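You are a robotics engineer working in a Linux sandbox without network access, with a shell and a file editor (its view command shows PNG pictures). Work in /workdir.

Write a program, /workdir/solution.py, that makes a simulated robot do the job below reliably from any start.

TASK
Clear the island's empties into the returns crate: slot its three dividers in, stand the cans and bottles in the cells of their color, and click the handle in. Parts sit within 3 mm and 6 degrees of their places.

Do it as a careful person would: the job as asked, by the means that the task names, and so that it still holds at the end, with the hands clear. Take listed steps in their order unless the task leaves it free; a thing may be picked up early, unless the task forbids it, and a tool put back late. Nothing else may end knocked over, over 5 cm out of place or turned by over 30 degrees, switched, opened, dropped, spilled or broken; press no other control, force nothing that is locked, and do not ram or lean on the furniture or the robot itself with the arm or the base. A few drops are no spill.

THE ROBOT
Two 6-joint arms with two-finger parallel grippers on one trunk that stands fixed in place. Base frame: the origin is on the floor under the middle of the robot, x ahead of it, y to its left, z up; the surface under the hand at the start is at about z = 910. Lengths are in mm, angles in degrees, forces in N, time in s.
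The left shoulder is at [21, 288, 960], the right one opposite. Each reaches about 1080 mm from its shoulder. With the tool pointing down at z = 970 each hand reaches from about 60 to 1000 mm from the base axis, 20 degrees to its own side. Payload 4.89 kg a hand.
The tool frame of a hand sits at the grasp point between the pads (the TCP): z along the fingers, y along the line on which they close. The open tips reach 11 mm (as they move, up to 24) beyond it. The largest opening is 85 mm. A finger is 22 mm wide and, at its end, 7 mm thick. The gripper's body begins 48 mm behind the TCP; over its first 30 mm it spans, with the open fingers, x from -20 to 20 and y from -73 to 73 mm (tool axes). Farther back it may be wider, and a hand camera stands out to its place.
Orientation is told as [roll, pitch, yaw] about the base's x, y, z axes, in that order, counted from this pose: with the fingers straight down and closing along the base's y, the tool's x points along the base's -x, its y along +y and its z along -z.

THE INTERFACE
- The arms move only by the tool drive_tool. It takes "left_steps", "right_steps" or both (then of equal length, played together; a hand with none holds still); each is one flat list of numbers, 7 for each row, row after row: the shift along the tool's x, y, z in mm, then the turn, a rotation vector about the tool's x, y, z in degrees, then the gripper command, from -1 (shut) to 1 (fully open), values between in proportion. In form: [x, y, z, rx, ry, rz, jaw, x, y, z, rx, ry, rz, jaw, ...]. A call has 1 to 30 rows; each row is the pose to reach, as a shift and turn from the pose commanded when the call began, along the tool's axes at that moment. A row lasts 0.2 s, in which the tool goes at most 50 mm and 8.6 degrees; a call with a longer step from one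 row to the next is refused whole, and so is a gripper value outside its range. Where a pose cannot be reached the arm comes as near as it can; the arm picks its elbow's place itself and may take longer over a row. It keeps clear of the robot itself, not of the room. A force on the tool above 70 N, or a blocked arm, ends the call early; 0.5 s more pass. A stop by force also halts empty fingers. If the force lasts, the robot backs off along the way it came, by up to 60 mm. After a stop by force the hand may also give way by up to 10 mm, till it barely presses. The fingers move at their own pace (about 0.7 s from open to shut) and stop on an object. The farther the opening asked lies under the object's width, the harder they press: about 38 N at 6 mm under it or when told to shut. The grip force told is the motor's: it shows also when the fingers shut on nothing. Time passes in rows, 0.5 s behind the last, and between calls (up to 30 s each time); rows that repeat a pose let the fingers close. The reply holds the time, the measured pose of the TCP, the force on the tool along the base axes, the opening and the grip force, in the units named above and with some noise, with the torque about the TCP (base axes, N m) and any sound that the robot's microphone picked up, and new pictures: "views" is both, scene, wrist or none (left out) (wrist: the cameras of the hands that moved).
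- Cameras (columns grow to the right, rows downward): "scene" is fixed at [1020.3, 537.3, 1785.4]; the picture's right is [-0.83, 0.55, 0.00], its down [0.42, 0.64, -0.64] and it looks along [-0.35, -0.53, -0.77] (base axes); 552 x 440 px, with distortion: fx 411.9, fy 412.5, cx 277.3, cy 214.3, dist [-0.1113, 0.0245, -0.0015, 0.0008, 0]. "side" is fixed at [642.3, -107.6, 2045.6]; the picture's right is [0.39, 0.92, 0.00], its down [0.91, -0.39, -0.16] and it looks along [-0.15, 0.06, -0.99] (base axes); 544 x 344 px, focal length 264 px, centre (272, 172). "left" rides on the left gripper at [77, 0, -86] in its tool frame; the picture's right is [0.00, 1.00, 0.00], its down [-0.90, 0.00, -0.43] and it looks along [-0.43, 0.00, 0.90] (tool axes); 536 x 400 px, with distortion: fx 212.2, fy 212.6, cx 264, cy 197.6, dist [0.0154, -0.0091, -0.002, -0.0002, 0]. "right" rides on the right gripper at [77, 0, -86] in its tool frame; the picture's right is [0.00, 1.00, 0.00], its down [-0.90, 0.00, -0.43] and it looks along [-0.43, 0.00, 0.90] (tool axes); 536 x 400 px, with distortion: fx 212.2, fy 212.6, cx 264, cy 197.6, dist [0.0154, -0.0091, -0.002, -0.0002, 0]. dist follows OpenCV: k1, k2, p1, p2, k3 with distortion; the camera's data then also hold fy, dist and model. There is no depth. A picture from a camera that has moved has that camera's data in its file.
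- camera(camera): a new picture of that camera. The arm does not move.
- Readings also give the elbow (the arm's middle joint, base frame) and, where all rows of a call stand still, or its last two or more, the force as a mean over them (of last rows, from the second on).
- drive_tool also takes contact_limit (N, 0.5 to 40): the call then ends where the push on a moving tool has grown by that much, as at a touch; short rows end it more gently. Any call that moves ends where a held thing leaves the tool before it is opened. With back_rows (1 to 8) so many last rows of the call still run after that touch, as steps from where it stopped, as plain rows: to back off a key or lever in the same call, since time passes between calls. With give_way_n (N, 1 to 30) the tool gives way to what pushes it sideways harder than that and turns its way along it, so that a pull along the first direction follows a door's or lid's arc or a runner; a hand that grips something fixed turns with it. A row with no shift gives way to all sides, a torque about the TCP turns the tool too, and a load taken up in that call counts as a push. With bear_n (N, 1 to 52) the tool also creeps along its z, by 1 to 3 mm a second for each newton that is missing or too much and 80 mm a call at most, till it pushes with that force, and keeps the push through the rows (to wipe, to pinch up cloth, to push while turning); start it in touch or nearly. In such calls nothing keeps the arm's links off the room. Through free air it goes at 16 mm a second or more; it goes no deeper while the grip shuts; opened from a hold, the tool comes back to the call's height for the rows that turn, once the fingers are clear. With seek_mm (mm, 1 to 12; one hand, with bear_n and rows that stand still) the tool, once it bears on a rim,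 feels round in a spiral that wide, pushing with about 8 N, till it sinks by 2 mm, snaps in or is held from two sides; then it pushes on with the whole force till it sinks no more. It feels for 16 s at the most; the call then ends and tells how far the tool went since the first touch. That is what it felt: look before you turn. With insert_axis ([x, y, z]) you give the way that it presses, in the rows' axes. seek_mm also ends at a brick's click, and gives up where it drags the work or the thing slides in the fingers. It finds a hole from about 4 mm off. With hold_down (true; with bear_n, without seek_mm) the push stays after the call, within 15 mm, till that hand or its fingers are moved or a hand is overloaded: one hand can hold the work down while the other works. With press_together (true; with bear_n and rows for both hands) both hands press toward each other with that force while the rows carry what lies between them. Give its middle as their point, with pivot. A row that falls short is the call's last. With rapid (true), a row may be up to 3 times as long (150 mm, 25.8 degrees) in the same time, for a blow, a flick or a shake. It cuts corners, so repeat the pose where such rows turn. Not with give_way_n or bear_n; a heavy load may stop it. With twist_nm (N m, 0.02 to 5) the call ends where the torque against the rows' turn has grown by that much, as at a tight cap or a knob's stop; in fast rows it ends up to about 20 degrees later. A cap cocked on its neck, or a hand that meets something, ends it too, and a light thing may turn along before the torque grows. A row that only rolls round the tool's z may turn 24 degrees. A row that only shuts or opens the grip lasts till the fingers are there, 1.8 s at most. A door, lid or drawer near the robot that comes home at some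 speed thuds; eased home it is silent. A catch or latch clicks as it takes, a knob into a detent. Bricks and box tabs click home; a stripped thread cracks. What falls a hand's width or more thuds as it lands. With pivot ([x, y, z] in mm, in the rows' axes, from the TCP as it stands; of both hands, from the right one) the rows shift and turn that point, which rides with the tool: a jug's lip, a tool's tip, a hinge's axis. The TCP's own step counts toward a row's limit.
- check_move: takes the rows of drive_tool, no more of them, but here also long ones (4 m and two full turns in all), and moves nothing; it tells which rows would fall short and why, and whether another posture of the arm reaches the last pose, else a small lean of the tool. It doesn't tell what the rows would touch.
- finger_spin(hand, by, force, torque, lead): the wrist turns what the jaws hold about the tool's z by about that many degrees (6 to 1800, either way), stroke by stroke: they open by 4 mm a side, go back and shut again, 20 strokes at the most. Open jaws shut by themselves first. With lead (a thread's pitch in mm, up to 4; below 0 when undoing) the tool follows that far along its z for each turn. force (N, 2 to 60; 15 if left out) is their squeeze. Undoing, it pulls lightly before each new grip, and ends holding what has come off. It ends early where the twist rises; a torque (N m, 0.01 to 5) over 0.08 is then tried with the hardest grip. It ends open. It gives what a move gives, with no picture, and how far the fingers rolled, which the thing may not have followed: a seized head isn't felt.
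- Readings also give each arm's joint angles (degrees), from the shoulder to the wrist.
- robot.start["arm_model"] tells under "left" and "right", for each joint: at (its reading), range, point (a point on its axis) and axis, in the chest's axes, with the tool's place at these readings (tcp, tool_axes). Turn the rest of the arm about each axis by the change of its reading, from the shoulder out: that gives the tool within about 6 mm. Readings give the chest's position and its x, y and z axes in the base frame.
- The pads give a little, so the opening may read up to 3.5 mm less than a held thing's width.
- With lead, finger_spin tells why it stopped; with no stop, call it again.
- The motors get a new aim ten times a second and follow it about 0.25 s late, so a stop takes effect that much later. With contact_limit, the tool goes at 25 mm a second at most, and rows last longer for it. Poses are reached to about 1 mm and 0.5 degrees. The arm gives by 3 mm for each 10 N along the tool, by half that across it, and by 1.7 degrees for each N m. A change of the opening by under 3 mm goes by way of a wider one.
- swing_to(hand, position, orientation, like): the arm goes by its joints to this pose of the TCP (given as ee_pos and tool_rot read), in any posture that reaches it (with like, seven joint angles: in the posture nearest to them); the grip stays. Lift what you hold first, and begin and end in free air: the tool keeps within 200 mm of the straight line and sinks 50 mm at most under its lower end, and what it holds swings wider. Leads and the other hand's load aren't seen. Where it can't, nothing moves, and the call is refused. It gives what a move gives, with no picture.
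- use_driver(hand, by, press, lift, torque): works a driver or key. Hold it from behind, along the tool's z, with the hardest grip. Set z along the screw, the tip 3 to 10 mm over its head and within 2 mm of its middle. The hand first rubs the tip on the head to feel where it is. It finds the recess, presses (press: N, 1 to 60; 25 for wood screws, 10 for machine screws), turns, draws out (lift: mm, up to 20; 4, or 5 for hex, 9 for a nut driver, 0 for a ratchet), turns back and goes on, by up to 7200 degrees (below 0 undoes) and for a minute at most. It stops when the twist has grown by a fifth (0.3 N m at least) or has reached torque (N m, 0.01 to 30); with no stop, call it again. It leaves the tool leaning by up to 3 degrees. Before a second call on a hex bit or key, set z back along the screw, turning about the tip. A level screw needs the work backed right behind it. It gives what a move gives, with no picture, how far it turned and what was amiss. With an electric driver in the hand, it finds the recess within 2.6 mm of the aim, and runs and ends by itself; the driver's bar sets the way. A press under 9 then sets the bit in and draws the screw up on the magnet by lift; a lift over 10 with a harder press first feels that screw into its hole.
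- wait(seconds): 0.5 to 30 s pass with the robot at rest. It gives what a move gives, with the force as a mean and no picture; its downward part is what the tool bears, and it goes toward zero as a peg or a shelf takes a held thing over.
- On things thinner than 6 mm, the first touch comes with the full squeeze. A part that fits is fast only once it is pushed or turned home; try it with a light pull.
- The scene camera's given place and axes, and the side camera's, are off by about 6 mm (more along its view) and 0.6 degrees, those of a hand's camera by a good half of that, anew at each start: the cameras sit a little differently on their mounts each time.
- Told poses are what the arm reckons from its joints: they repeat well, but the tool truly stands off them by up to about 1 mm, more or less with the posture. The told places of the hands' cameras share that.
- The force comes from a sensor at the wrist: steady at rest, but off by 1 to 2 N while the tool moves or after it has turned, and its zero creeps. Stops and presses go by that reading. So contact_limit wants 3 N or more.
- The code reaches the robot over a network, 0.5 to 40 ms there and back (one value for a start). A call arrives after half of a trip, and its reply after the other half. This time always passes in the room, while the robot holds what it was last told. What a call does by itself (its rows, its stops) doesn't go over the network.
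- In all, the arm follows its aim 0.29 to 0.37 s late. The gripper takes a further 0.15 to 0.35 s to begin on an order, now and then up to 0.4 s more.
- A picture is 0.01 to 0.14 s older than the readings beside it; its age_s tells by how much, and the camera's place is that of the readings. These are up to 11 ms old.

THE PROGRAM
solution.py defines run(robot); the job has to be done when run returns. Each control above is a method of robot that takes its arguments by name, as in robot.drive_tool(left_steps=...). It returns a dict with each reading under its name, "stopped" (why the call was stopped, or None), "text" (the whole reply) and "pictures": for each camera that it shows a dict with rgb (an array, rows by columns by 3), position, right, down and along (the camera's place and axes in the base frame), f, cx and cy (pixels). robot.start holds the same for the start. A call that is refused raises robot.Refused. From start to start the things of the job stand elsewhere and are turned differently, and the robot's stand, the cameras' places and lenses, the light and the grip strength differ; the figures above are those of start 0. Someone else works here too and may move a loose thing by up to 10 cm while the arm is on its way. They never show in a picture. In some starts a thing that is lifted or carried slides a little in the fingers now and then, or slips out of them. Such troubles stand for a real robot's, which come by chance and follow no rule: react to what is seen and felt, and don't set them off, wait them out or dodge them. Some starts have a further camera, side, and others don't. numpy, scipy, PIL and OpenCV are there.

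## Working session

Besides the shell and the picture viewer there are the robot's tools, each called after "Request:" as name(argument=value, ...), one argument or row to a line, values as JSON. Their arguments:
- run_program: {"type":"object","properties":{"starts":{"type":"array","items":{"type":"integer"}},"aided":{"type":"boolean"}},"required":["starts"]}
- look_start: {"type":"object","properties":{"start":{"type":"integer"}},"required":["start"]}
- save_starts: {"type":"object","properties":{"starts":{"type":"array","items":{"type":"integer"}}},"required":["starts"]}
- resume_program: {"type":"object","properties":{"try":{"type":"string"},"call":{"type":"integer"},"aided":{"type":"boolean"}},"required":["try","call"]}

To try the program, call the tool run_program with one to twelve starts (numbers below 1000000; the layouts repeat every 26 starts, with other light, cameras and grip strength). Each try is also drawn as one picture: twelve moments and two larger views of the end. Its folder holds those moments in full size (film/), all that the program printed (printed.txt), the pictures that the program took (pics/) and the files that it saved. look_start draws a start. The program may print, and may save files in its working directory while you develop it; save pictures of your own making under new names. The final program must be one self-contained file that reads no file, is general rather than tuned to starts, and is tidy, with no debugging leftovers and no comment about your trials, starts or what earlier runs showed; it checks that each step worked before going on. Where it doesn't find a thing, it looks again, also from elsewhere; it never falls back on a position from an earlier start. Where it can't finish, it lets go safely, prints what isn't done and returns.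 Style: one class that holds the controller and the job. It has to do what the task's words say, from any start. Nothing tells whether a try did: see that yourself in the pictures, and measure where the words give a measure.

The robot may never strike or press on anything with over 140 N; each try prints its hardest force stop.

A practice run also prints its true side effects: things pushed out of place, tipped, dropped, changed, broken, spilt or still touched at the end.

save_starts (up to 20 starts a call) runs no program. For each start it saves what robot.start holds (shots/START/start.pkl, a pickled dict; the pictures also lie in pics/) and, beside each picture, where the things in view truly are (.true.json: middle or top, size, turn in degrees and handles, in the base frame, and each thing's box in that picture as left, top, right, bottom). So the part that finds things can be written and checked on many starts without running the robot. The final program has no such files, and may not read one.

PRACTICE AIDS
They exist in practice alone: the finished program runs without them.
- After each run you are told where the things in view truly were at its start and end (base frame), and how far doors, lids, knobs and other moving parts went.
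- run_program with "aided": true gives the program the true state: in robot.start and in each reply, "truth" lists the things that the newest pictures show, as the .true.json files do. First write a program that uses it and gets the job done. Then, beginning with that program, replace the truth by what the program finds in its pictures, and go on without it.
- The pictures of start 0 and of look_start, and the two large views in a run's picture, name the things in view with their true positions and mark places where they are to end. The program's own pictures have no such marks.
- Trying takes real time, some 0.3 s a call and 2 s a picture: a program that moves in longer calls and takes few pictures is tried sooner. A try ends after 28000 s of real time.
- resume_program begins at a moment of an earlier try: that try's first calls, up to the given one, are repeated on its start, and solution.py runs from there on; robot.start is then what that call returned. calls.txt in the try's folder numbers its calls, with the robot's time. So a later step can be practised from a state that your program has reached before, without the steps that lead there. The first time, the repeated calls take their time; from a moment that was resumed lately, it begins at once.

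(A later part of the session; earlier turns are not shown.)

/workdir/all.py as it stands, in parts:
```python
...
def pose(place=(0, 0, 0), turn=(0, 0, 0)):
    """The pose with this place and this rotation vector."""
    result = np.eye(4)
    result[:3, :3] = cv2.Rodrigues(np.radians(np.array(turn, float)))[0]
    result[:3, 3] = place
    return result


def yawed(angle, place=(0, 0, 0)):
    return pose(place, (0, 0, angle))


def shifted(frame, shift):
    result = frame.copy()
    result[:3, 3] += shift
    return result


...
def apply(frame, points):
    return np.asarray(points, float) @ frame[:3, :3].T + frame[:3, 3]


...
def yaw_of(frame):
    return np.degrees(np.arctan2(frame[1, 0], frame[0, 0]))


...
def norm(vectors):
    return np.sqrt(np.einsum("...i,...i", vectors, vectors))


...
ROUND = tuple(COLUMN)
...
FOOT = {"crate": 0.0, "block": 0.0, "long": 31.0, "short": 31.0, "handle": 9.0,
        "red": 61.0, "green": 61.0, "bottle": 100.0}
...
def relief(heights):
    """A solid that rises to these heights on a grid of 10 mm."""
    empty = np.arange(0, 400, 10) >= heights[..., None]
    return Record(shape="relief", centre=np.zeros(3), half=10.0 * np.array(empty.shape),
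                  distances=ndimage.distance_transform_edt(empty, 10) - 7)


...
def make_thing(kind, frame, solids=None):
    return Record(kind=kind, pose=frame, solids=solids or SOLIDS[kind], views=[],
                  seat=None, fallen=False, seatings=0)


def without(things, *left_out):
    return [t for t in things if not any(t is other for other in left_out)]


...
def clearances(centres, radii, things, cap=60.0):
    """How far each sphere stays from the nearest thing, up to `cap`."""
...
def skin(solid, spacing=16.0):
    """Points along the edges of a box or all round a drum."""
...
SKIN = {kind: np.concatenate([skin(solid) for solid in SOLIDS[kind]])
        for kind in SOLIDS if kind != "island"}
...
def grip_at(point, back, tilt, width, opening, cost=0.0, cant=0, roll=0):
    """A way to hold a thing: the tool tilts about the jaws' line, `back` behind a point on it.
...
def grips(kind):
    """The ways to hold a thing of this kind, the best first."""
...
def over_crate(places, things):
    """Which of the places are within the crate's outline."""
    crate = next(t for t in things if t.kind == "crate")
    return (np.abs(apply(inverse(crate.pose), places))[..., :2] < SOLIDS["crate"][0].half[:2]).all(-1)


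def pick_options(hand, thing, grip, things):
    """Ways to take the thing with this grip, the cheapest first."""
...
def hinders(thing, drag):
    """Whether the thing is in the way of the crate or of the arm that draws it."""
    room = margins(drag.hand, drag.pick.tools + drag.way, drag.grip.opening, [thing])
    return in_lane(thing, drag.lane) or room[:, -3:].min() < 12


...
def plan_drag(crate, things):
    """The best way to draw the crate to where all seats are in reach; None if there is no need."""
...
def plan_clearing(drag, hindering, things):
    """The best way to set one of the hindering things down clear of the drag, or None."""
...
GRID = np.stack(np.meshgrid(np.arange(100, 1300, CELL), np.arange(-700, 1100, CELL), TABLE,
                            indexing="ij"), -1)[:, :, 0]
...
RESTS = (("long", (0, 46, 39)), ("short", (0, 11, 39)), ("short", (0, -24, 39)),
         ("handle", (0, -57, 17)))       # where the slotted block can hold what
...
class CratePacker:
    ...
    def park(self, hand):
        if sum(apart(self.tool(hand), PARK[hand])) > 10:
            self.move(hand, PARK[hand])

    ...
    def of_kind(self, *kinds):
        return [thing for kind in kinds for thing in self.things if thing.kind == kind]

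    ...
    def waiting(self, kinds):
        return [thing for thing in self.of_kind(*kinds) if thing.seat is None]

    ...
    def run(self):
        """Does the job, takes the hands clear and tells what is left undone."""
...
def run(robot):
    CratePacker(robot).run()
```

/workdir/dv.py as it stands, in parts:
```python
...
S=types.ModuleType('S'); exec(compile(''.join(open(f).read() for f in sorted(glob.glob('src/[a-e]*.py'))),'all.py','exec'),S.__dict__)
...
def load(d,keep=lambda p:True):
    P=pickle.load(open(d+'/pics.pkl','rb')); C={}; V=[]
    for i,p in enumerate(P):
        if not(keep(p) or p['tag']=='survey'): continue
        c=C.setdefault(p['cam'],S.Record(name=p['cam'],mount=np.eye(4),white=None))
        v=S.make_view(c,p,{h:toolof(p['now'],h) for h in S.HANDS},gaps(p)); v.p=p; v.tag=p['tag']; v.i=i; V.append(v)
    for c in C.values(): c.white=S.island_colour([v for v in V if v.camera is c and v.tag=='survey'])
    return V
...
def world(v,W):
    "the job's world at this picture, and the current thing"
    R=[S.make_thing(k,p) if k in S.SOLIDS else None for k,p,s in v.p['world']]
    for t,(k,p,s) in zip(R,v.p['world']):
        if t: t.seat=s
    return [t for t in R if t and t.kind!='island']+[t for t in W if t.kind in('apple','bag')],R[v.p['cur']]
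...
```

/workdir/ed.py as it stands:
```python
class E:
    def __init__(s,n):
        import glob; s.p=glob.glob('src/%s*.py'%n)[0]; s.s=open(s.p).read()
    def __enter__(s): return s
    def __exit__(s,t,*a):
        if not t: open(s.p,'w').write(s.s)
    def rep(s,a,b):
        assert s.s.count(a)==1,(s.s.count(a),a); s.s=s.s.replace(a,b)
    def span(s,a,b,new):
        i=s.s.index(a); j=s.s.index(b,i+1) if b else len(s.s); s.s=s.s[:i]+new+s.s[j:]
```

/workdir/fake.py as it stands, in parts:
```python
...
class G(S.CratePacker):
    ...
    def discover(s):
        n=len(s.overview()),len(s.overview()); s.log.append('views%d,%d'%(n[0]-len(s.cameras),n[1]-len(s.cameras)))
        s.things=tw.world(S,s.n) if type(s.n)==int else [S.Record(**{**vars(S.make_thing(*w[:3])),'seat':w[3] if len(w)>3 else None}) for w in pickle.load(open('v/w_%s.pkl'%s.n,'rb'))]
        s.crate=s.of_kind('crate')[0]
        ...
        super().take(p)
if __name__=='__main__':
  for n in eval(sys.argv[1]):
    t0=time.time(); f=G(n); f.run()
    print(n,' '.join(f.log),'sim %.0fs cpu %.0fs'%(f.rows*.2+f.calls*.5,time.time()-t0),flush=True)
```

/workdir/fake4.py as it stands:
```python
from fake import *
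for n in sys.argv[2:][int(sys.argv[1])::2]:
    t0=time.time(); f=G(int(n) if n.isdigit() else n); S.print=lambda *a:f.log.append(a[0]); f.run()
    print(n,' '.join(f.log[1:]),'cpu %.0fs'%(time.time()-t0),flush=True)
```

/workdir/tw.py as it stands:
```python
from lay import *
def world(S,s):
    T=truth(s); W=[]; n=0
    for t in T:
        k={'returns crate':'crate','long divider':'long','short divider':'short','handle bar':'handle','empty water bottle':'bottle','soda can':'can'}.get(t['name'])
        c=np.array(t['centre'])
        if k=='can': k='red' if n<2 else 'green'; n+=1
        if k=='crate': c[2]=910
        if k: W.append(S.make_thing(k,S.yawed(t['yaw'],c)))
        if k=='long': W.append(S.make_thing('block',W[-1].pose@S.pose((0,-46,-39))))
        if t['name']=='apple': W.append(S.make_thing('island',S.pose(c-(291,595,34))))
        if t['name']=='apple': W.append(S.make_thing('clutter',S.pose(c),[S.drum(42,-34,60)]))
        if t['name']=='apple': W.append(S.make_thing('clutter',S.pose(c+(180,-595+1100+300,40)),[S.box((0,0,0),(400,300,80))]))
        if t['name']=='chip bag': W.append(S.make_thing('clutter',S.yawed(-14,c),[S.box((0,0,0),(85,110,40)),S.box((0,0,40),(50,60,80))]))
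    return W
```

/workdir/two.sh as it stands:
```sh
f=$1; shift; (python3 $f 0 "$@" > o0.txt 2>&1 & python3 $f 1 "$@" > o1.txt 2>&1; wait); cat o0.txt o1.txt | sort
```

```bash
cd /workdir && for n in 201 71 97 123 149 175; do cp runs/018_start$n/world.pkl v/w_${n}_d.pkl; echo == $n; grep -av '^$' runs/018_start$n/printed.txt | cut -c1-250; done; cat > n1.py <<'E'
from fake import *
for n in sys.argv[2:][int(sys.argv[1])::2]:
    f=G(n); f.discover(); t0=time.time(); d=S.plan_drag(f.crate,f.things)
    o=d and (d.hand,d.cost,d.packing,d.lane[-1][:2,3],S.yaw_of(d.lane[-1]))
    H=d and [t for t in f.waiting(S.LOOSE) if S.hinders(t,d)]
    p=H and S.plan_clearing(d,H,f.things)
    print(n,o,H and [(t.kind,t.pose[:2,3]) for t in H],p and (p.thing.kind,p.cost),'%.0fs'%(time.time()-t0),flush=True)
E
sh two.sh n1.py 201_d 71_d 97_d 123_d 149_d 175_d
```

```text
== 201
t60 cal left [ 1.8 -3.  -3. ] [ 0.5 -0.1 -0. ] crate off [-0.1 -0.6  0. ] -0.4 tilt 0/0 ['0.72 #8', '0.65 #9', '0.76 #10', '0.71 #11']
t135 cal right [ 1.8 -0.8 -0.7] [0.1 0.  0. ] crate off [2.  1.9 0. ] -0.2 tilt 0/0 ['0.71 #12', '0.73 #13', '0.70 #14', '0.67 #15']
t135 stock isl(320,-355) cra(1063,258) blo(826,-103) lon(783,-90) sho(816,-100) sho(850,-109) red(734,283) red(759,403) gre(591,79) bot(744,87) bot(399,126) han(880,-119) clu(100,-700)
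t135 AGAIN
t192    crate True 0.57 #19 moved 0.7 crate off [1.5 1.4 0. ] -0.3 tilt 0/0 
t192 stock isl(320,-355) cra(1063,258) blo(824,-105) lon(783,-90) sho(816,-101) sho(849,-111) red(732,281) red(760,404) gre(591,78) bot(742,87) bot(399,126) han(880,-119) gre(850,512) clu(100,-700)
Not done: long divider, short divider, green can, red can, bottle, handle.
FINAL 10 lon446.0 sho417.2 sho429.3 can325.7 can305.5 can466.8 can328.0 bot304.8 bot598.5 han458.9
END t 192.1 cpu 75 
== 71
t61 cal left [-0.9  1.2  1.2] [-0.1  0.   0.1] crate off [0.  0.4 0. ] -0.4 tilt 0/0 ['0.75 #8', '0.67 #9', '0.63 #10', '0.70 #11']
t137 cal right [ 0.6 -4.4 -2.1] [-0.3 -0.1 -0.1] crate off [1.2 0.9 0. ] -0.3 tilt 0/0 ['0.72 #12', '0.75 #13', '0.72 #14', '0.69 #15']
t137 stock isl(315,-350) cra(1062,257) blo(825,-104) lon(783,-89) sho(816,-100) sho(850,-110) red(733,282) red(759,404) gre(592,79) gre(851,512) bot(743,87) bot(399,127) han(880,-119) clu(100,-700)
Not done: long divider, short divider, green can, red can, bottle, handle.
FINAL 10 lon446.0 sho417.2 sho429.3 can325.7 can305.5 can466.8 can328.0 bot304.8 bot598.5 han458.9
END t 171.2 cpu 62 
== 97
t60 cal left [-1.2 -0.8 -5.5] [-0.1  0.1 -0.1] crate off [-0.3 -0.8  0. ] -0.3 tilt 0/0 ['0.78 #8', '0.69 #9', '0.66 #10', '0.69 #11']
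t135 cal right [-0.8 -1.9 -4.7] [ 0.  -0.3 -0. ] crate off [-0.3 -0.6  0. ] -0.2 tilt 0/0 ['0.71 #12', '0.73 #13', '0.71 #14', '0.69 #15']
t135 stock isl(320,-345) cra(1060,257) blo(825,-103) lon(781,-89) sho(815,-99) sho(848,-110) red(732,281) red(758,403) gre(591,79) bot(399,127) han(878,-120) clu(100,-700)
t135 AGAIN
t191    crate True 0.74 #17 moved 0.1 crate off [-0.2 -0.7  0. ] -0.3 tilt 0/0 
t191 stock isl(320,-345) cra(1060,257) blo(823,-103) lon(781,-88) sho(815,-99) sho(848,-110) red(732,281) red(759,403) gre(591,78) bot(398,126) han(879,-118) gre(850,512) bot(742,87) clu(100,-700)
Not done: long divider, short divider, green can, red can, bottle, handle.
FINAL 10 lon446.0 sho417.2 sho429.3 can325.7 can305.5 can466.8 can328.0 bot304.8 bot598.5 han458.9
END t 191.0 cpu 78 
== 123
t63 cal left [ 2.1  1.1 -7.3] [-0.1 -0.1  0.1] crate off [-0.2 -1.2  0. ] -0.3 tilt 0/0 ['0.76 #8', '0.71 #9', '0.65 #10', '0.72 #11']
t139 cal right [ 1.1 -4.5 -1.1] [-0.1 -0.1  0.3] crate off [ 0.6 -1.4  0. ] -0.2 tilt 0/0 ['0.71 #12', '0.74 #13', '0.71 #14', '0.67 #15']
t139 stock isl(315,-350) cra(1060,256) blo(825,-104) lon(782,-90) sho(815,-101) sho(848,-111) red(732,281) red(758,403) gre(591,78) bot(741,86) bot(399,127) han(879,-120) clu(100,-700)
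t139 AGAIN
t196    crate True 0.68 #17 moved 0.2 crate off [ 0.4 -1.2  0. ] -0.3 tilt 0/0 
t196 stock isl(315,-350) cra(1060,256) blo(824,-104) lon(782,-90) sho(816,-100) sho(849,-111) red(733,281) red(759,403) gre(591,78) bot(742,86) bot(399,126) han(879,-119) gre(851,511) clu(100,-700)
Not done: long divider, short divider, green can, red can, bottle, handle.
FINAL 10 lon446.0 sho417.2 sho429.3 can325.7 can305.5 can466.8 can328.0 bot304.8 bot598.5 han458.9
END t 196.2 cpu 75 
== 149
t64 cal left [ 3.8  0.9 11.2] [ 0.1 -0.1  0.4] crate off [-0.8  1.6  0. ] -0.5 tilt 0/0 ['0.69 #8', '0.64 #9', '0.64 #10', '0.75 #11']
t142 cal right [-2.6  1.5 -2.6] [ 0.  -0.2  0.2] crate off [0.9 1.1 0. ] -0.4 tilt 0/0 ['0.72 #12', '0.74 #13', '0.71 #14', '0.68 #15']
t142 stock isl(315,-345) cra(1062,258) blo(827,-102) lon(784,-88) sho(817,-100) sho(850,-109) red(759,404) red(734,283) gre(593,80) gre(851,513) bot(743,87) bot(400,128) han(881,-119) clu(100,-700)
Not done: long divider, short divider, green can, red can, bottle, handle.
FINAL 10 lon445.3 sho417.2 sho429.3 can325.7 can305.7 can466.8 can328.0 bot305.6 bot598.5 han458.9
END t 176.8 cpu 61 
== 175
t68 cal left [-1.3  1.7 -1.5] [-0.  -0.   0.2] crate off [-0.8 -1.3  0. ] -0.4 tilt 0/0 ['0.78 #8', '0.68 #9', '0.62 #10', '0.70 #11']
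t136 cal right [-1.1  3.1  3.8] [-0.1 -0.1 -0.3] crate off [-0.2 -1.5  0. ] -0.3 tilt 0/0 ['0.72 #12', '0.74 #13', '0.71 #14', '0.70 #15']
t136 stock isl(315,-350) cra(1059,257) blo(825,-103) lon(781,-89) sho(847,-110) sho(814,-100) red(757,403) red(731,282) gre(590,78) gre(849,512) bot(741,86) bot(398,126) han(878,-119) clu(100,-700)
Not done: long divider, short divider, green can, red can, bottle, handle.
FINAL 10 lon446.0 sho417.2 sho429.3 can325.7 can305.5 can466.8 can328.0 bot304.8 bot598.5 han458.9
END t 174.6 cpu 61 
123_d ('left', np.float64(69.06295612197974), np.float64(19.754960079854737), array([850., 217.]), np.float64(117.27850755150844)) [('red', array([733., 281.]))] ('red', np.float64(0.10125292808673159)) 16s
149_d None None None 2s
175_d None None None 9s
201_d None None None 2s
71_d ('left', np.float64(83.85972306486683), np.float64(19.16082189625243), array([852., 178.]), np.float64(97.3340098305234)) [('red', array([734., 282.])), ('bottle', array([743.,  87.]))] ('red', np.float64(0.23169678089920298)) 8s
97_d ('left', np.float64(70.8212038543299), np.float64(18.75927340588371), array([880., 178.]), np.float64(117.3380772993488)) [('red', array([733., 282.])), ('bottle', array([742.,  87.]))] ('red', np.float64(0.5186807084415199)) 16s
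```

```bash
cd /workdir && cat > n2.py <<'E'
from fake import *
ims=[]
for n in sys.argv[1:]:
    f=G(n); f.discover(); cl=f.of_kind('clutter')[0]; D=cl.solids[0].distances; H=(D<0).sum(2)*10
    im=cv2.applyColorMap(np.uint8(H.clip(0,255)),cv2.COLORMAP_JET); im[H==0]=255; im=cv2.resize(im,None,fx=4,fy=4,interpolation=cv2.INTER_NEAREST)
    for t in f.things:
        if t.kind in S.SKIN:
            for p in S.apply(t.pose,S.SKIN[t.kind]): cv2.circle(im,(int((p[1]+700)*.4),int((p[0]-100)*.4)),1,(0,0,0),-1)
    ims.append(im[60:,100:620])
    c=f.crate; loose=f.waiting(S.LOOSE); fixed=S.without(f.things,c,*loose)
    print(n,'clutter clr',S.clearances(S.apply(c.pose,S.SKIN['crate'][::3]),0.,[cl]).min(),[(h[0],g.pose[:2,3].round(),round(np.degrees(np.arcsin(g.pose[0,2]))),round(p.cost)) for g in S.grips('crate') for h in S.HANDS for p in S.pick_options(h,c,g,fixed+[c,S.make_thing('crate',c.pose)])])
cv2.imwrite('v/a.png',np.vstack([np.hstack(ims[:3]),np.hstack(ims[3:])]))
E
python3 n2.py 201_d 149_d 175_d 71_d 97_d 123_d
```

```text
201_d clutter clr 60.0 []
149_d clutter clr 60.0 []
175_d clutter clr 39.52539329636886 [('l', array([ 5., 80.]), -30, 11), ('l', array([ -5., -80.]), 30, 11), ('l', array([ 7., 80.]), -45, 18)]
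71_d clutter clr 60.0 [('l', array([ 5., 80.]), -30, 21), ('l', array([ -5., -80.]), 30, 22), ('l', array([ 7., 80.]), -45, 17)]
97_d clutter clr 60.0 [('l', array([ 5., 80.]), -30, 11), ('l', array([ -5., -80.]), 30, 11), ('l', array([ 7., 80.]), -45, 16)]
123_d clutter clr 60.0 [('l', array([ 5., 80.]), -30, 11), ('l', array([ -5., -80.]), 30, 11), ('l', array([ 7., 80.]), -45, 21)]
```

View /workdir/v/a.png

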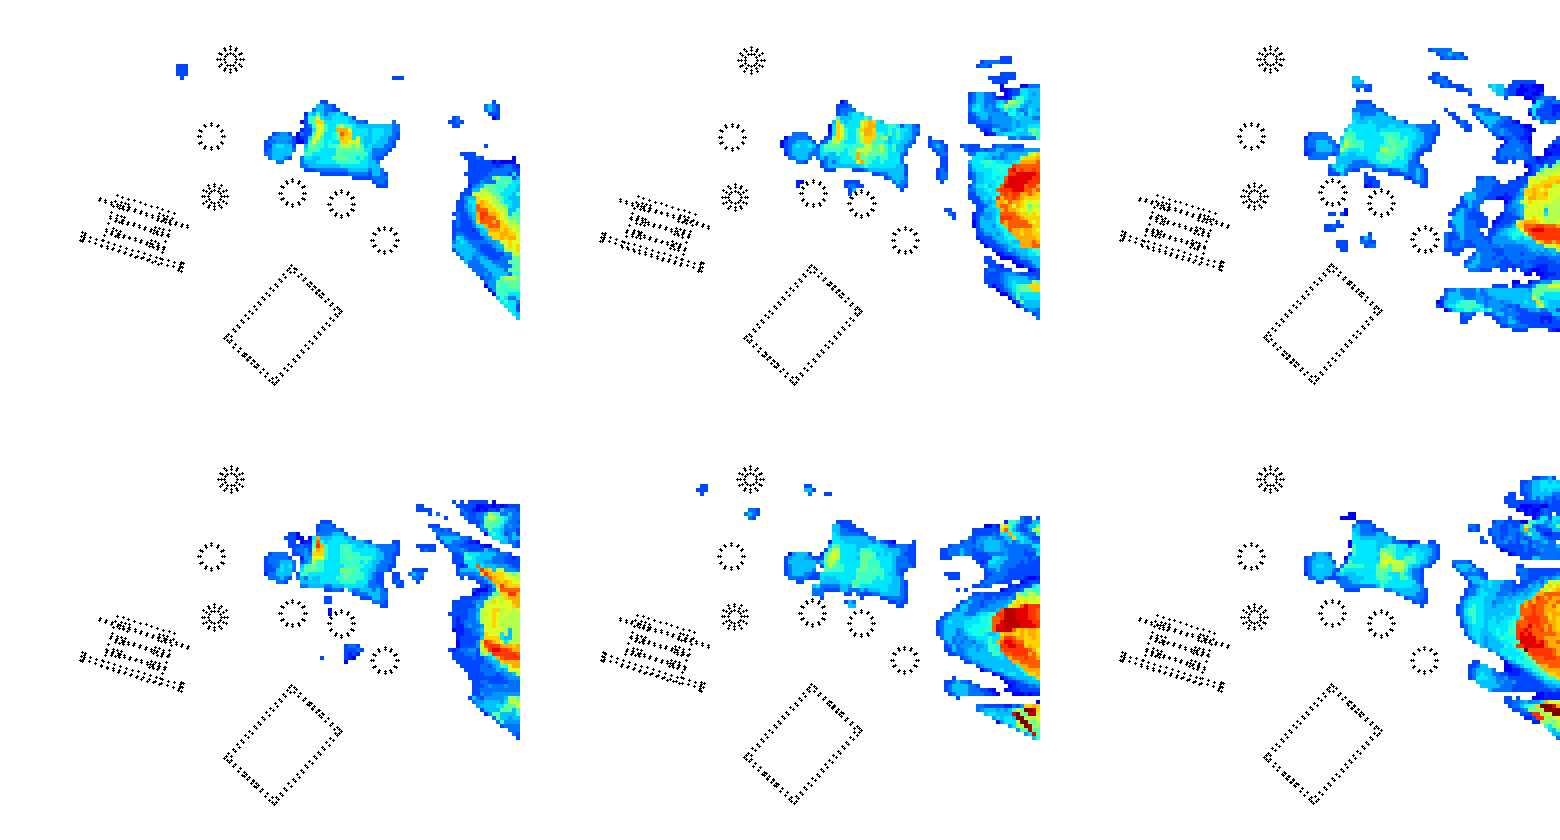

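```bash
cd /workdir && python3 - <<'E'
import sys; sys.path.insert(0,'.')
from ed import E
with E('b') as e:
    e.rep('''        found = [grip_at((x, y, 38), 10, tilt, 8, 44, abs(x) / 20)
                 for x in (0, -79, 79) for y in (-80.5, 80.5) for tilt in range(-60, 61, 15)]
''','''        found = [grip_at((0, y, 90), 12, tilt, 8, 44) for y in (-120, 120) for tilt in (-70, -55, 55, 70)]
        for grip in found:               # by a post, from its side
            grip.pose = yawed(90) @ grip.pose
        found += [grip_at((x, y, 38), 10, tilt, 8, 44, abs(x) / 20)
                  for x in (0, -79, 79) for y in (-80.5, 80.5) for tilt in range(-60, 61, 15)]
''')
E
cat > n3.py <<'E'
from fake import *
from scipy import ndimage
ims=[]
for n in sys.argv[1:]:
  row=[]
  for mode in range(3):
    f=G(n); f.discover(); cl=f.of_kind('clutter')[0]; D=cl.solids[0].distances; H=(D<0).sum(2)*10
    if mode==1: H=ndimage.grey_opening(H,footprint=cv2.getStructuringElement(cv2.MORPH_ELLIPSE,(5,5)))
    if mode==2: H=np.minimum(H,ndimage.median_filter(H,7))
    cl.solids=[S.relief(H)]
    im=cv2.applyColorMap(np.uint8(H.clip(0,255)),cv2.COLORMAP_JET); im[H==0]=255; im=cv2.resize(im,None,fx=4,fy=4,interpolation=cv2.INTER_NEAREST)
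    row.append(im[100:360,320:620])
    c=f.crate; loose=f.waiting(S.LOOSE); fixed=S.without(f.things,c,*loose)
    print(n,mode,'bag',H[40:60,100:125].max(),'apple',H[47:55,90:96].max(),['%s%d,%d:%d(%d)'%(h[0],*g.pose[:2,3].round(),round(np.degrees(np.arccos(-g.pose[2,2]))),round(p.cost)) for g in S.grips('crate') for h in S.HANDS for p in S.pick_options(h,c,g,fixed+[c,S.make_thing('crate',c.pose)])])
  ims.append(np.vstack(row))
cv2.imwrite('v/a.png',np.hstack(ims))
E
python3 n3.py 201_d 149_d 175_d 71_d 97_d
```

```text
201_d 0 bag 200 apple 90 []
201_d 1 bag 110 apple 70 ['l5,80:30(11)', 'l-5,-80:30(12)', 'l7,80:45(16)', 'l120,10:55(20)', 'l-120,-10:55(5)']
201_d 2 bag 120 apple 70 ['l5,80:30(11)', 'l-5,-80:30(12)', 'l7,80:45(16)', 'l120,10:55(20)', 'l-120,-10:55(5)', 'l120,11:70(33)', 'l-120,-11:70(32)']
149_d 0 bag 180 apple 90 []
149_d 1 bag 120 apple 60 ['l5,80:30(11)', 'l-5,-80:30(12)', 'l7,80:45(16)', 'l120,10:55(20)', 'l-120,-10:55(5)']
149_d 2 bag 140 apple 60 ['l5,80:30(11)', 'l-5,-80:30(12)', 'l7,80:45(17)', 'l120,10:55(21)', 'l-120,-10:55(6)']
175_d 0 bag 140 apple 80 ['l5,80:30(11)', 'l-5,-80:30(11)', 'l7,80:45(18)', 'l120,10:55(22)', 'l-120,-10:55(7)']
175_d 1 bag 110 apple 60 ['l5,80:30(11)', 'l-5,-80:30(11)', 'l7,80:45(16)', 'l120,10:55(20)', 'l-72,80:45(56)', 'l-120,-10:55(5)', 'l120,11:70(15)', 'l-120,-11:70(15)']
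175_d 2 bag 110 apple 60 ['l5,80:30(11)', 'l-5,-80:30(11)', 'l7,80:45(16)', 'l120,10:55(20)', 'l-72,80:45(57)', 'l-120,-10:55(5)', 'l120,11:70(15)', 'l-120,-11:70(15)']
71_d 0 bag 210 apple 90 ['l5,80:30(21)', 'l-5,-80:30(22)', 'l7,80:45(17)']
71_d 1 bag 110 apple 60 ['l5,80:30(11)', 'l-5,-80:30(12)', 'l7,80:45(16)', 'l120,10:55(20)', 'l-120,-10:55(5)', 'l120,11:70(22)', 'l-120,-11:70(22)']
71_d 2 bag 110 apple 60 ['l5,80:30(11)', 'l-5,-80:30(12)', 'l7,80:45(16)', 'l120,10:55(20)', 'l-120,-10:55(5)', 'l120,11:70(22)', 'l-120,-11:70(22)']
97_d 0 bag 150 apple 80 ['l5,80:30(11)', 'l-5,-80:30(11)', 'l7,80:45(16)', 'l120,10:55(22)', 'l-120,-10:55(7)']
97_d 1 bag 110 apple 80 ['l5,80:30(11)', 'l-5,-80:30(11)', 'l7,80:45(16)', 'l120,10:55(20)', 'l-120,-10:55(5)']
97_d 2 bag 110 apple 80 ['l5,80:30(11)', 'l-5,-80:30(11)', 'l7,80:45(16)', 'l120,10:55(20)', 'l-120,-10:55(5)', 'l120,11:70(31)', 'l-120,-11:70(31)']
```

View /workdir/v/a.png

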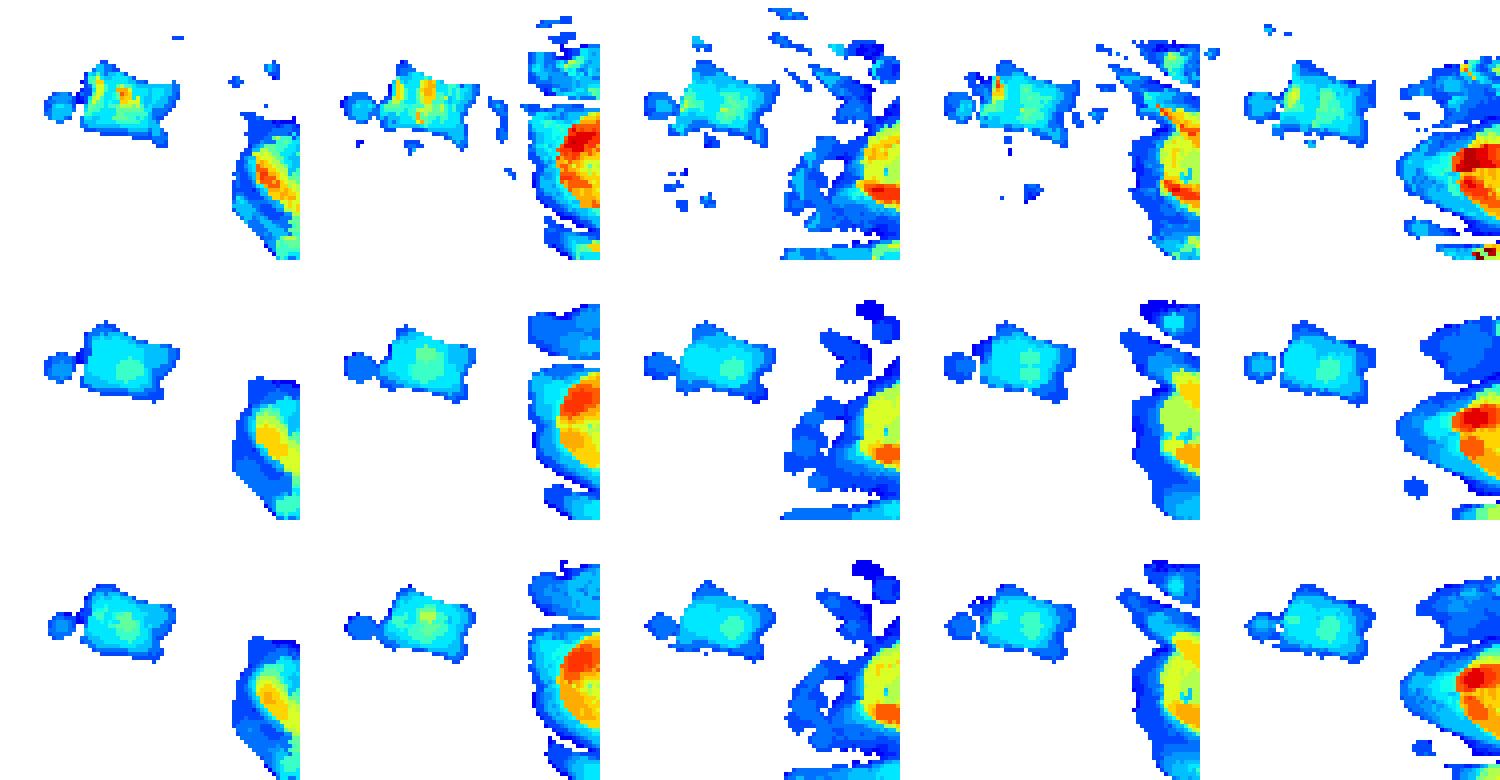

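```bash
cd /workdir && python3 - <<'E'
import sys; sys.path.insert(0,'.')
from ed import E
with E('d_l') as e:
    e.rep('''    return make_thing("clutter", pose(GRID[0, 0]), [relief(heights[::2, ::2])])
''','''    heights = heights[::2, ::2]
    if sum(t.kind in ROUND for t in things) == 2 * len(ROUND):  # narrow peaks are gleams or shadows
        disc = cv2.getStructuringElement(cv2.MORPH_ELLIPSE, (5, 5))
        heights = np.minimum(heights, 1.25 * ndimage.grey_opening(heights, footprint=disc))
    return make_thing("clutter", pose(GRID[0, 0]), [relief(heights)])
''')
E
cat > n4.py <<'E'
from fake import *
from scipy import ndimage
for n in '201 149 175 71 97 123'.split():
    W=pickle.load(open('runs/018_start%s/world.pkl'%n,'rb')); k,p,sol,seat=W[-1]; H=(sol[0].distances<0).sum(2)*10
    H=np.minimum(H,1.25*ndimage.grey_opening(H,footprint=cv2.getStructuringElement(cv2.MORPH_ELLIPSE,(5,5))))
    W[-1]=(k,p,[S.relief(H)],seat); pickle.dump(W,open('v/w_%s_d.pkl'%n,'wb'))
E
python3 n4.py; time sh two.sh fake4.py 201_d 71_d 97_d 123_d 149_d 175_d
```

```text
123_d red:l+0(0)->[630. -90.] cra:l-30(68)->[-187.  -14.] bot:l+0(42)->[420.  30.] lon:l-20(32) bot:l-15(43)->[450. 180.] sho:r+30(35) sho:r+30(18) gre:l-15(3) gre:l-15(3) red:l-30(25) red:l+15(29) bot:l-15(2) bot:l-15(4) han:r-40(35)->[ 630. -120.] han:l-20(13) The crate is packed. cpu 125s
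149_d red:l+0(0)->[420. 480.] cra:l-30(70)->[-187.  -14.] bot:l+0(42)->[420.  30.] lon:l-20(32) bot:l-15(43)->[450. 180.] sho:r+30(35) sho:r+30(18) gre:l-15(4) gre:l-15(3) red:l-30(25) red:l+15(29) bot:l-15(3) bot:l-15(3) han:r-40(35)->[ 630. -120.] han:l-20(13) The crate is packed. cpu 112s
175_d red:l+0(1)->[420. 510.] cra:l-30(66)->[-187.  -14.] bot:l+0(41)->[420.  30.] lon:l-20(31) bot:l-15(43)->[450. 180.] sho:r+30(35) sho:r+30(18) gre:l-15(3) gre:l-15(3) red:l-30(25) red:l+15(29) bot:l-15(2) bot:l-15(3) han:r-40(35)->[ 630. -120.] han:l-20(13) The crate is packed. cpu 123s
201_d red:l+0(0)->[420. 480.] cra:l-30(70)->[-187.  -14.] bot:l+0(43)->[420.  30.] lon:l-20(33) bot:l-15(43)->[450. 180.] sho:r+30(36) sho:r+30(18) gre:l-15(4) gre:l-15(3) red:l-30(25) red:l+15(29) bot:l-15(3) bot:l-15(3) han:r-40(35)->[660. -30.] han:l-30(13) The crate is packed. cpu 128s
71_d red:l+0(0)->[630. -90.] cra:l-30(69)->[-187.  -14.] bot:l+0(42)->[420.  30.] lon:l-20(32) bot:l-15(43)->[450. 180.] sho:r+30(35) sho:r+30(18) gre:l-15(4) gre:l-15(3) red:l-30(25) red:l+15(29) bot:l-15(3) bot:l-15(3) han:r-40(35)->[ 630. -120.] han:l-20(13) The crate is packed. cpu 124s
97_d red:l+0(0)->[630. -90.] cra:l-30(65)->[-187.  -14.] bot:l+0(41)->[420.  30.] lon:l-20(31) bot:l-15(43)->[450. 180.] sho:r+30(35) sho:r+30(18) gre:l-15(3) gre:l-15(3) red:l-30(25) red:l+15(29) bot:l-15(2) bot:l-15(3) han:r-40(35)->[ 630. -120.] han:l-20(13) The crate is packed. cpu 132s
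real	6m12.421s
user	12m18.152s
sys	0m0.873s
```

```bash
cd /workdir && cat > n5.py <<'E'
from fake import *
for n in range(26):
    W=tw.world(S,n); g=lambda *k:[t for t in W if t.kind in k]; a=g('island')[0].pose[:2,3]+(291,595)
    sh=lambda t:min(np.hypot(t.pose[0,3]-21,t.pose[1,3]-s*288) for s in(-1,1))
    f=lambda t:'%s %4.0f r%4.0f'%(t.pose[:2,3]-a,S.yaw_of(t.pose),sh(t))
    R=g(*S.ROUND); gap=min(S.clearances(S.apply(t.pose,S.SKIN[t.kind]),0.,[u for u in S.without(W,t) if u.kind in S.SKIN],200.).min() for t in R)
    print(n,a,'| crate',f(g('crate')[0]),'| block',f(g('block')[0]),'| han',f(g('handle')[0]),'| round r %.0f..%.0f base %.0f gap %.0f'%(min(map(sh,R)),max(map(sh,R)),max(S.norm(t.pose[:2,3]) for t in R),gap))
E
python3 n5.py
```

```text
0 [511.  91.] | crate [179.  15.]  102 r 693 | block [ 188. -309.]   90 r 682 | han [ 244. -310.]   90 r 737 | round r 355..995 base 980 gap 48
1 [461. 191.] | crate [164.  -7.]   93 r 613 | block [ 213. -333.]   79 r 669 | han [320. -81.]   99 r 781 | round r 375..825 base 884 gap 52
2 [461. 191.] | crate [172.  14.]   94 r 618 | block [ 176. -356.]  102 r 628 | han [ 361. -260.]   57 r 830 | round r 285..909 base 945 gap 26
3 [561. 191.] | crate [179. -21.]   90 r 729 | block [ 176. -347.]   69 r 728 | han [ 228. -368.]   69 r 776 | round r 431..945 base 967 gap 76
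4 [511. 141.] | crate [190.   8.]   88 r 694 | block [ 209. -312.]   79 r 709 | han [ 265. -322.]   79 r 763 | round r 416..878 base 923 gap 36
5 [511. 141.] | crate [169. -35.]   96 r 684 | block [ 206. -356.]  104 r 699 | han [ 386. -244.]  -79 r 895 | round r 445..834 base 873 gap 46
6 [561.  92.] | crate [185.  18.]   93 r 747 | block [ 126. -287.]   54 r 673 | han [ 340. -269.] -134 r 887 | round r 432..935 base 935 gap 50
7 [511. 141.] | crate [188.  -2.]   73 r 694 | block [ 198. -309.]   77 r 698 | han [ 252. -322.]   77 r 750 | round r 379..948 base 931 gap 40
8 [561.  91.] | crate [187. -11.]   90 r 756 | block [ 239. -353.]   96 r 779 | han [ 428. -106.] -172 r1006 | round r 467..893 base 926 gap 43
9 [561.  41.] | crate [236. -13.]   69 r 818 | block [ 126. -327.]  115 r 666 | han [ 333. -386.]  112 r 875 | round r 461..935 base 982 gap 58
10 [461. 191.] | crate [308.  21.]  170 r 752 | block [ 180. -302.]   76 r 644 | han [ 235. -315.]   76 r 695 | round r 323..925 base 923 gap 46
11 [511.  41.] | crate [211. -19.]  104 r 750 | block [ 212. -339.]  115 r 702 | han [ 263. -316.]  115 r 753 | round r 488..909 base 934 gap 28
12 [511. 141.] | crate [165.  22.]   87 r 667 | block [ 272. -294.]   70 r 774 | han [ 325. -312.]   70 r 823 | round r 478..907 base 933 gap 29
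13 [461. 241.] | crate [169.  -5.]   96 r 611 | block [ 153. -315.]   85 r 630 | han [ 350. -301.] -100 r 822 | round r 244..894 base 997 gap 54
14 [561. 191.] | crate [187. -11.]   90 r 735 | block [ 176. -306.]   92 r 736 | han [ 232. -304.]   92 r 792 | round r 430..992 base 1002 gap 42
15 [461. 241.] | crate [178. -30.]   85 r 623 | block [ 161. -283.]  118 r 649 | han [ 463. -243.]  -94 r 947 | round r 227..822 base 899 gap 58
16 [511.  91.] | crate [210. -28.]   83 r 735 | block [ 230. -299.]   81 r 725 | han [ 425. -193.]  -63 r 934 | round r 343..867 base 928 gap 54
17 [461. 191.] | crate [167. -17.]   84 r 618 | block [ 175. -345.]  101 r 630 | han [ 230. -334.]  101 r 686 | round r 421..848 base 915 gap 54
18 [511.  41.] | crate [170. -14.]   91 r 710 | block [ 294. -284.]   88 r 785 | han [ 119. -318.]  -79 r 609 | round r 367..824 base 872 gap 48
19 [611. 242.] | crate [450.  16.]  137 r1040 | block [ 215. -344.]   73 r 826 | han [ 269. -361.]   73 r 875 | round r 411..860 base 994 gap 58
20 [561. 141.] | crate [166. -42.]   95 r 731 | block [ 217. -352.]   87 r 761 | han [ 273. -354.]   87 r 816 | round r 423..969 base 1045 gap 45
21 [461. 191.] | crate [176. -41.]   88 r 631 | block [ 167. -342.]   89 r 622 | han [ 401. -289.]  130 r 862 | round r 343..843 base 906 gap 58
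22 [561.  42.] | crate [222.  10.]    6 r 798 | block [ 274. -292.]   84 r 815 | han [ 329. -298.]   84 r 870 | round r 372..980 base 1004 gap 48
23 [511. 142.] | crate [168.  30.]   93 r 668 | block [ 228. -297.]   88 r 730 | han [-138. -247.]  177 r 397 | round r 451..939 base 946 gap 27
24 [511. 141.] | crate [155.  -4.]   90 r 662 | block [ 261. -354.]  115 r 754 | han [ 312. -330.]  115 r 808 | round r 365..912 base 916 gap 43
25 [511.  41.] | crate [181. -26.]  102 r 724 | block [ 192. -327.]  107 r 682 | han [ 246. -311.]  107 r 736 | round r 437..881 base 912 gap 31
```

```bash
cd /workdir && cat > rl.py <<'E'
# random layouts like the real ones, planned kinematically
from fake import *
def layout(seed,odd):
    r=np.random.default_rng(seed); W0=tw.world(S,0); a0=np.array([511,91,0.]); a=np.array([r.choice([461,511,511,561,561,611] if odd else [461,511,511,561]),r.choice([41,91,141,191,241]),0.])
    W=[t for t in W0 if t.kind in('island','clutter')]
    for t in W: t.pose=S.shifted(t.pose,a-a0)
    sh=lambda T:min(np.hypot(T[0,3]-21,T[1,3]-s*288) for s in(-1,1))
    def put(k,f,reach,sk=None):
        while 1:
            x,y,yaw=f(); T=S.yawed(yaw,a+(x,y,910+S.FOOT[k]))
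            P=S.SKIN[k] if sk is None else sk
            if sh(T)<reach and S.clearances(S.apply(T,P),0.,[t for t in W if t.kind!='island']).min()>24 and not(k!='crate' and S.over_crate(T[:3,3],W)): W.append(S.make_thing(k,T)); return T
    put('crate',(lambda:(r.uniform(200,480),r.uniform(-60,60),r.uniform(0,360))) if odd else (lambda:(r.normal(182,20),r.normal(-8,22),r.normal(90,9))),1050)
    B=put('block',lambda:(r.uniform(125,295),r.uniform(-357,-283),r.uniform(54,120)),830,np.concatenate([S.skin(s) for s in S.RACK]))
    on=r.random()<.55
    for k,p in S.RESTS[:3+on]: W.append(S.make_thing(k,B@S.pose(p)))
    if not on: put('handle',lambda:(r.uniform(-140,465),r.uniform(-390,-80),r.uniform(0,360)),1005)
    for k in 2*S.ROUND: put(k,lambda:(r.uniform(-220,420),r.uniform(-400,340),0),990)
    return W
class R(G):
    def discover(s): s.things=s.W; s.crate=s.of_kind('crate')[0]; s.log.append('crate %s %.0f'%(s.crate.pose[:2,3],S.yaw_of(s.crate.pose))); [s.park(h) for h in S.HANDS]
if __name__=='__main__':
  for n in list(eval(sys.argv[2]))[int(sys.argv[1])::2]:
    t0=time.time(); f=R(0); f.W=layout(n,n%4>1); S.print=lambda *a:f.log.append(a[0]); f.run()
    print('%03d'%n,' '.join(f.log),'cpu %.0fs'%(time.time()-t0),flush=True)
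E
nohup sh two.sh rl.py 'range(48)' > rl_a.txt 2>&1 &
sleep 240; cat o0.txt o1.txt
```

```text
000 crate [740. 197.] 91 lon:l-10(19) sho:r-20(26) sho:r-10(15) gre:l+0(2) gre:l+0(2) red:l+15(17) red:r-45(41)->[ 660. -240.] red:l+15(31) bot:l-15(2) bot:l-30(6) han:l-20(12) The crate is packed. cpu 58s
002 crate [895. 129.] 33 cra:l+0(39)->[-90. -65.] lon:r-20(26) sho:r-20(28) sho:r-10(13) gre:l-15(3) gre:l+0(3) red:l-30(23) red:l+30(29) bot:l-30(7) bot:l-15(2) han:r-40(16) The crate is packed. cpu 86s
004 crate [696. 198.] 92 lon:l-10(13) sho:l-10(20) sho:r-10(13) gre:l+0(2) gre:l+0(3) red:l+30(15) red:l+30(32) bot:l+0(1) bot:l-15(2) han:l-20(12) The crate is packed. cpu 75s
001 crate [709. 140.] 78 lon:r-10(14) sho:l+0(18) sho:r-10(13) gre:l+0(2) gre:l+0(2) red:l+15(15) red:l+15(30) bot:l-15(2) bot:l-30(4) han:r-30(14) The crate is packed. cpu 49s
003 crate [827.  77.] -150 gre:l+0(0)->[690. 420.] cra:l+0(27)->[ -3. -57.] lon:r+0(13) sho:r-10(17) sho:r-10(13) gre:l-15(3) gre:l-15(3) red:r+30(15) red:l+30(29) bot:r-15(2) bot:r+15(5) han:r-20(14) The crate is packed. cpu 71s
005 crate [716. 235.] 85 lon:l-10(12) sho:l+0(16) sho:l+0(13) gre:l-15(3) gre:r-45(9) red:l+15(24) red:r-15(39)->[ 510. -270.] red:l+30(29) bot:l+0(1) bot:l-30(4) han:l-20(12) The crate is packed. cpu 61s
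007 crate [1062.  224.] 81 red:l+0(0)->[450. -30.] RECOVER RECOVER RECOVER Stopped: a long divider isn't to be found or to be reached. Not done: long divider, short divider, green can, red can, bottle, handle. cpu 17s
```

```bash
cd /workdir && grep -ac 'click False' runs/01[2-6]_*/printed.txt | grep -v ':0'; grep -a 'click' runs/01[46]_*/printed.txt | grep -av EVENT | cut -c1-100 | head -40; grep -a -A14 'TAKE long' runs/016_start108/printed.txt | cut -c1-190 | head -40; cat o0.txt o1.txt | cut -c1-3,5-30 | wc -l; grep -h -v 'is packed' o0.txt o1.txt
```

```text
runs/012_start16/printed.txt:4
runs/012_start22/printed.txt:1
runs/012_start42/printed.txt:2
runs/012_start8/printed.txt:5
runs/014_start48/printed.txt:1
runs/016_start110/printed.txt:50
runs/014_start100/printed.txt:t1004    click True [1.7, -1.4, -1.6]
runs/014_start102/printed.txt:t652    click True [-0.4, -1.7, -2.6]
runs/014_start103/printed.txt:t832    click True [0.5, -0.4, -2.7]
runs/014_start104/printed.txt:t773    click True [-0.1, 1.9, -1.6]
runs/014_start105/printed.txt:t731    click True [-0.6, 0.0, -4.0]
runs/014_start106/printed.txt:t620    click True [0.8, -1.2, -3.5]
runs/014_start108/printed.txt:t746    click True [0.2, -0.8, -3.9]
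runs/014_start109/printed.txt:t690    click True [1.1, -2.0, -3.0]
runs/014_start19/printed.txt:t1361    click True [-0.8, 1.2, -3.3]
runs/014_start48/printed.txt:t855    click False [-0.6, -0.1, 1.7]
runs/014_start48/printed.txt:t890    click True [-1.6, -0.5, -4.5]
runs/016_start105/printed.txt:t968    click True [-1.4, -1.0, -1.8]
runs/016_start107/printed.txt:t1000    click True [0.3, -1.6, -2.3]
runs/016_start108/printed.txt:t1032    click True [-1.3, -0.1, -4.3]
runs/016_start110/printed.txt:t1078    click False [1.0, 0.2, -0.6]
runs/016_start110/printed.txt:t1116    click False [-0.3, -0.1, -1.1]
runs/016_start110/printed.txt:t1154    click False [0.1, -0.2, 0.4]
runs/016_start110/printed.txt:t1193    click False [-0.2, -0.5, -0.8]
runs/016_start110/printed.txt:t1231    click False [0.8, -0.3, -0.5]
runs/016_start110/printed.txt:t1406    click False [0.5, -0.3, -0.7]
runs/016_start110/printed.txt:t1445    click False [0.3, -0.2, -0.8]
runs/016_start110/printed.txt:t1484    click False [0.0, -0.5, -0.8]
runs/016_start110/printed.txt:t1523    click False [1.4, -1.9, -0.2]
runs/016_start110/printed.txt:t1562    click False [0.7, 0.4, 0.1]
runs/016_start110/printed.txt:t1737    click False [0.6, 0.4, -0.3]
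runs/016_start110/printed.txt:t1776    click False [-0.4, -0.6, -1.1]
runs/016_start110/printed.txt:t1816    click False [-0.2, 0.3, -0.6]
runs/016_start110/printed.txt:t1855    click False [0.0, -0.1, 1.2]
runs/016_start110/printed.txt:t1894    click False [0.2, -0.6, -0.9]
runs/016_start110/printed.txt:t2070    click False [-0.3, -1.3, -0.8]
runs/016_start110/printed.txt:t2109    click False [-0.6, 0.4, -1.5]
runs/016_start110/printed.txt:t2148    click False [0.6, -0.8, -0.4]
runs/016_start110/printed.txt:t2187    click False [0.0, 0.1, -0.3]
runs/016_start110/printed.txt:t2226    click False [1.7, 0.3, -0.3]
runs/016_start110/printed.txt:t2413    click False [0.4, -0.2, -0.5]
runs/016_start110/printed.txt:t2452    click False [0.3, 0.3, -0.7]
runs/016_start110/printed.txt:t2491    click False [-2.2, -0.5, -0.2]
runs/016_start110/printed.txt:t2530    click False [-0.2, -0.2, -0.6]
runs/016_start110/printed.txt:t2570    click False [-0.5, 0.9, -1.3]
runs/016_start110/printed.txt:t2748    click False [-0.8, -0.1, -0.3]
t135 TAKE long right tilt -10 x 1 cant 0 cost 14 seat 0 cpu 57
t145    near True 0.72 #17 moved 0.4 long off [0.2 0.4 0. ] -0.4 tilt 0/0
t151    grip 4.9 28.8 True
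t167    crate True 0.67 #18 moved 0.7 crate off [-0.8 -0.2  0. ] 0.1 tilt 0/0 long off [-0.  -0.9  0.5] 0.5 tilt 0/0
t177    r hover EVENT touch None   err [-0.3  0.5 41.2] at [ 700.6  151.6 1016.6] F [0.6, -0.1, 0.7] gap 4.9 29.3
t180    r hover EVENT touch None   err [ 0.1  0.3 41.2] at [ 701.   151.4 1016.6] F [0.6, 0.1, 0.6] gap 4.9 29.4
t195    GAUGE [-0.5 -0.1  0.6] [-0. -2.  0.] long off [-0.5  0.3 -2.6] -0.0 tilt 23/23 #20
t204    crate True 0.68 #21 moved 3.1 crate off [-0.8 -1.1  0. ] 0.4 tilt 0/0 long off [ 0.3  0.  -2.7] -0.2 tilt 0/0
t214    r hover EVENT touch None   err [-0.2  0.9 44.5] at [ 701.8  153.6 1019.2] F [0.7, -0.6, 0.6] gap 4.9 29.3
t232    crate True 0.70 #22 moved 3.0 crate off [-0.6  0.9  0. ] 0.2 tilt 0/0 
t232    DONE 0 mis 0.0 long off [0.4 0.9 0. ] 0.2 tilt 0/0
t244    inspect True 0.73 #23 moved 1.0 short off [0.2 0.8 0. ] -0.3 tilt 0/0
t255    inspect True 0.77 #24 moved 0.4 short off [0.4 0.3 0. ] -0.4 tilt 0/0
t255 TAKE short right tilt -10 x 43 cant 0 cost 19 seat 1 cpu 85
t268    near True 0.80 #25 moved 0.4 short off [ 0.5 -0.1  0. ] -0.4 tilt 0/0
9
007 crate [1062.  224.] 81 red:l+0(0)->[450. -30.] RECOVER RECOVER RECOVER Stopped: a long divider isn't to be found or to be reached. Not done: long divider, short divider, green can, red can, bottle, handle. cpu 17s
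```

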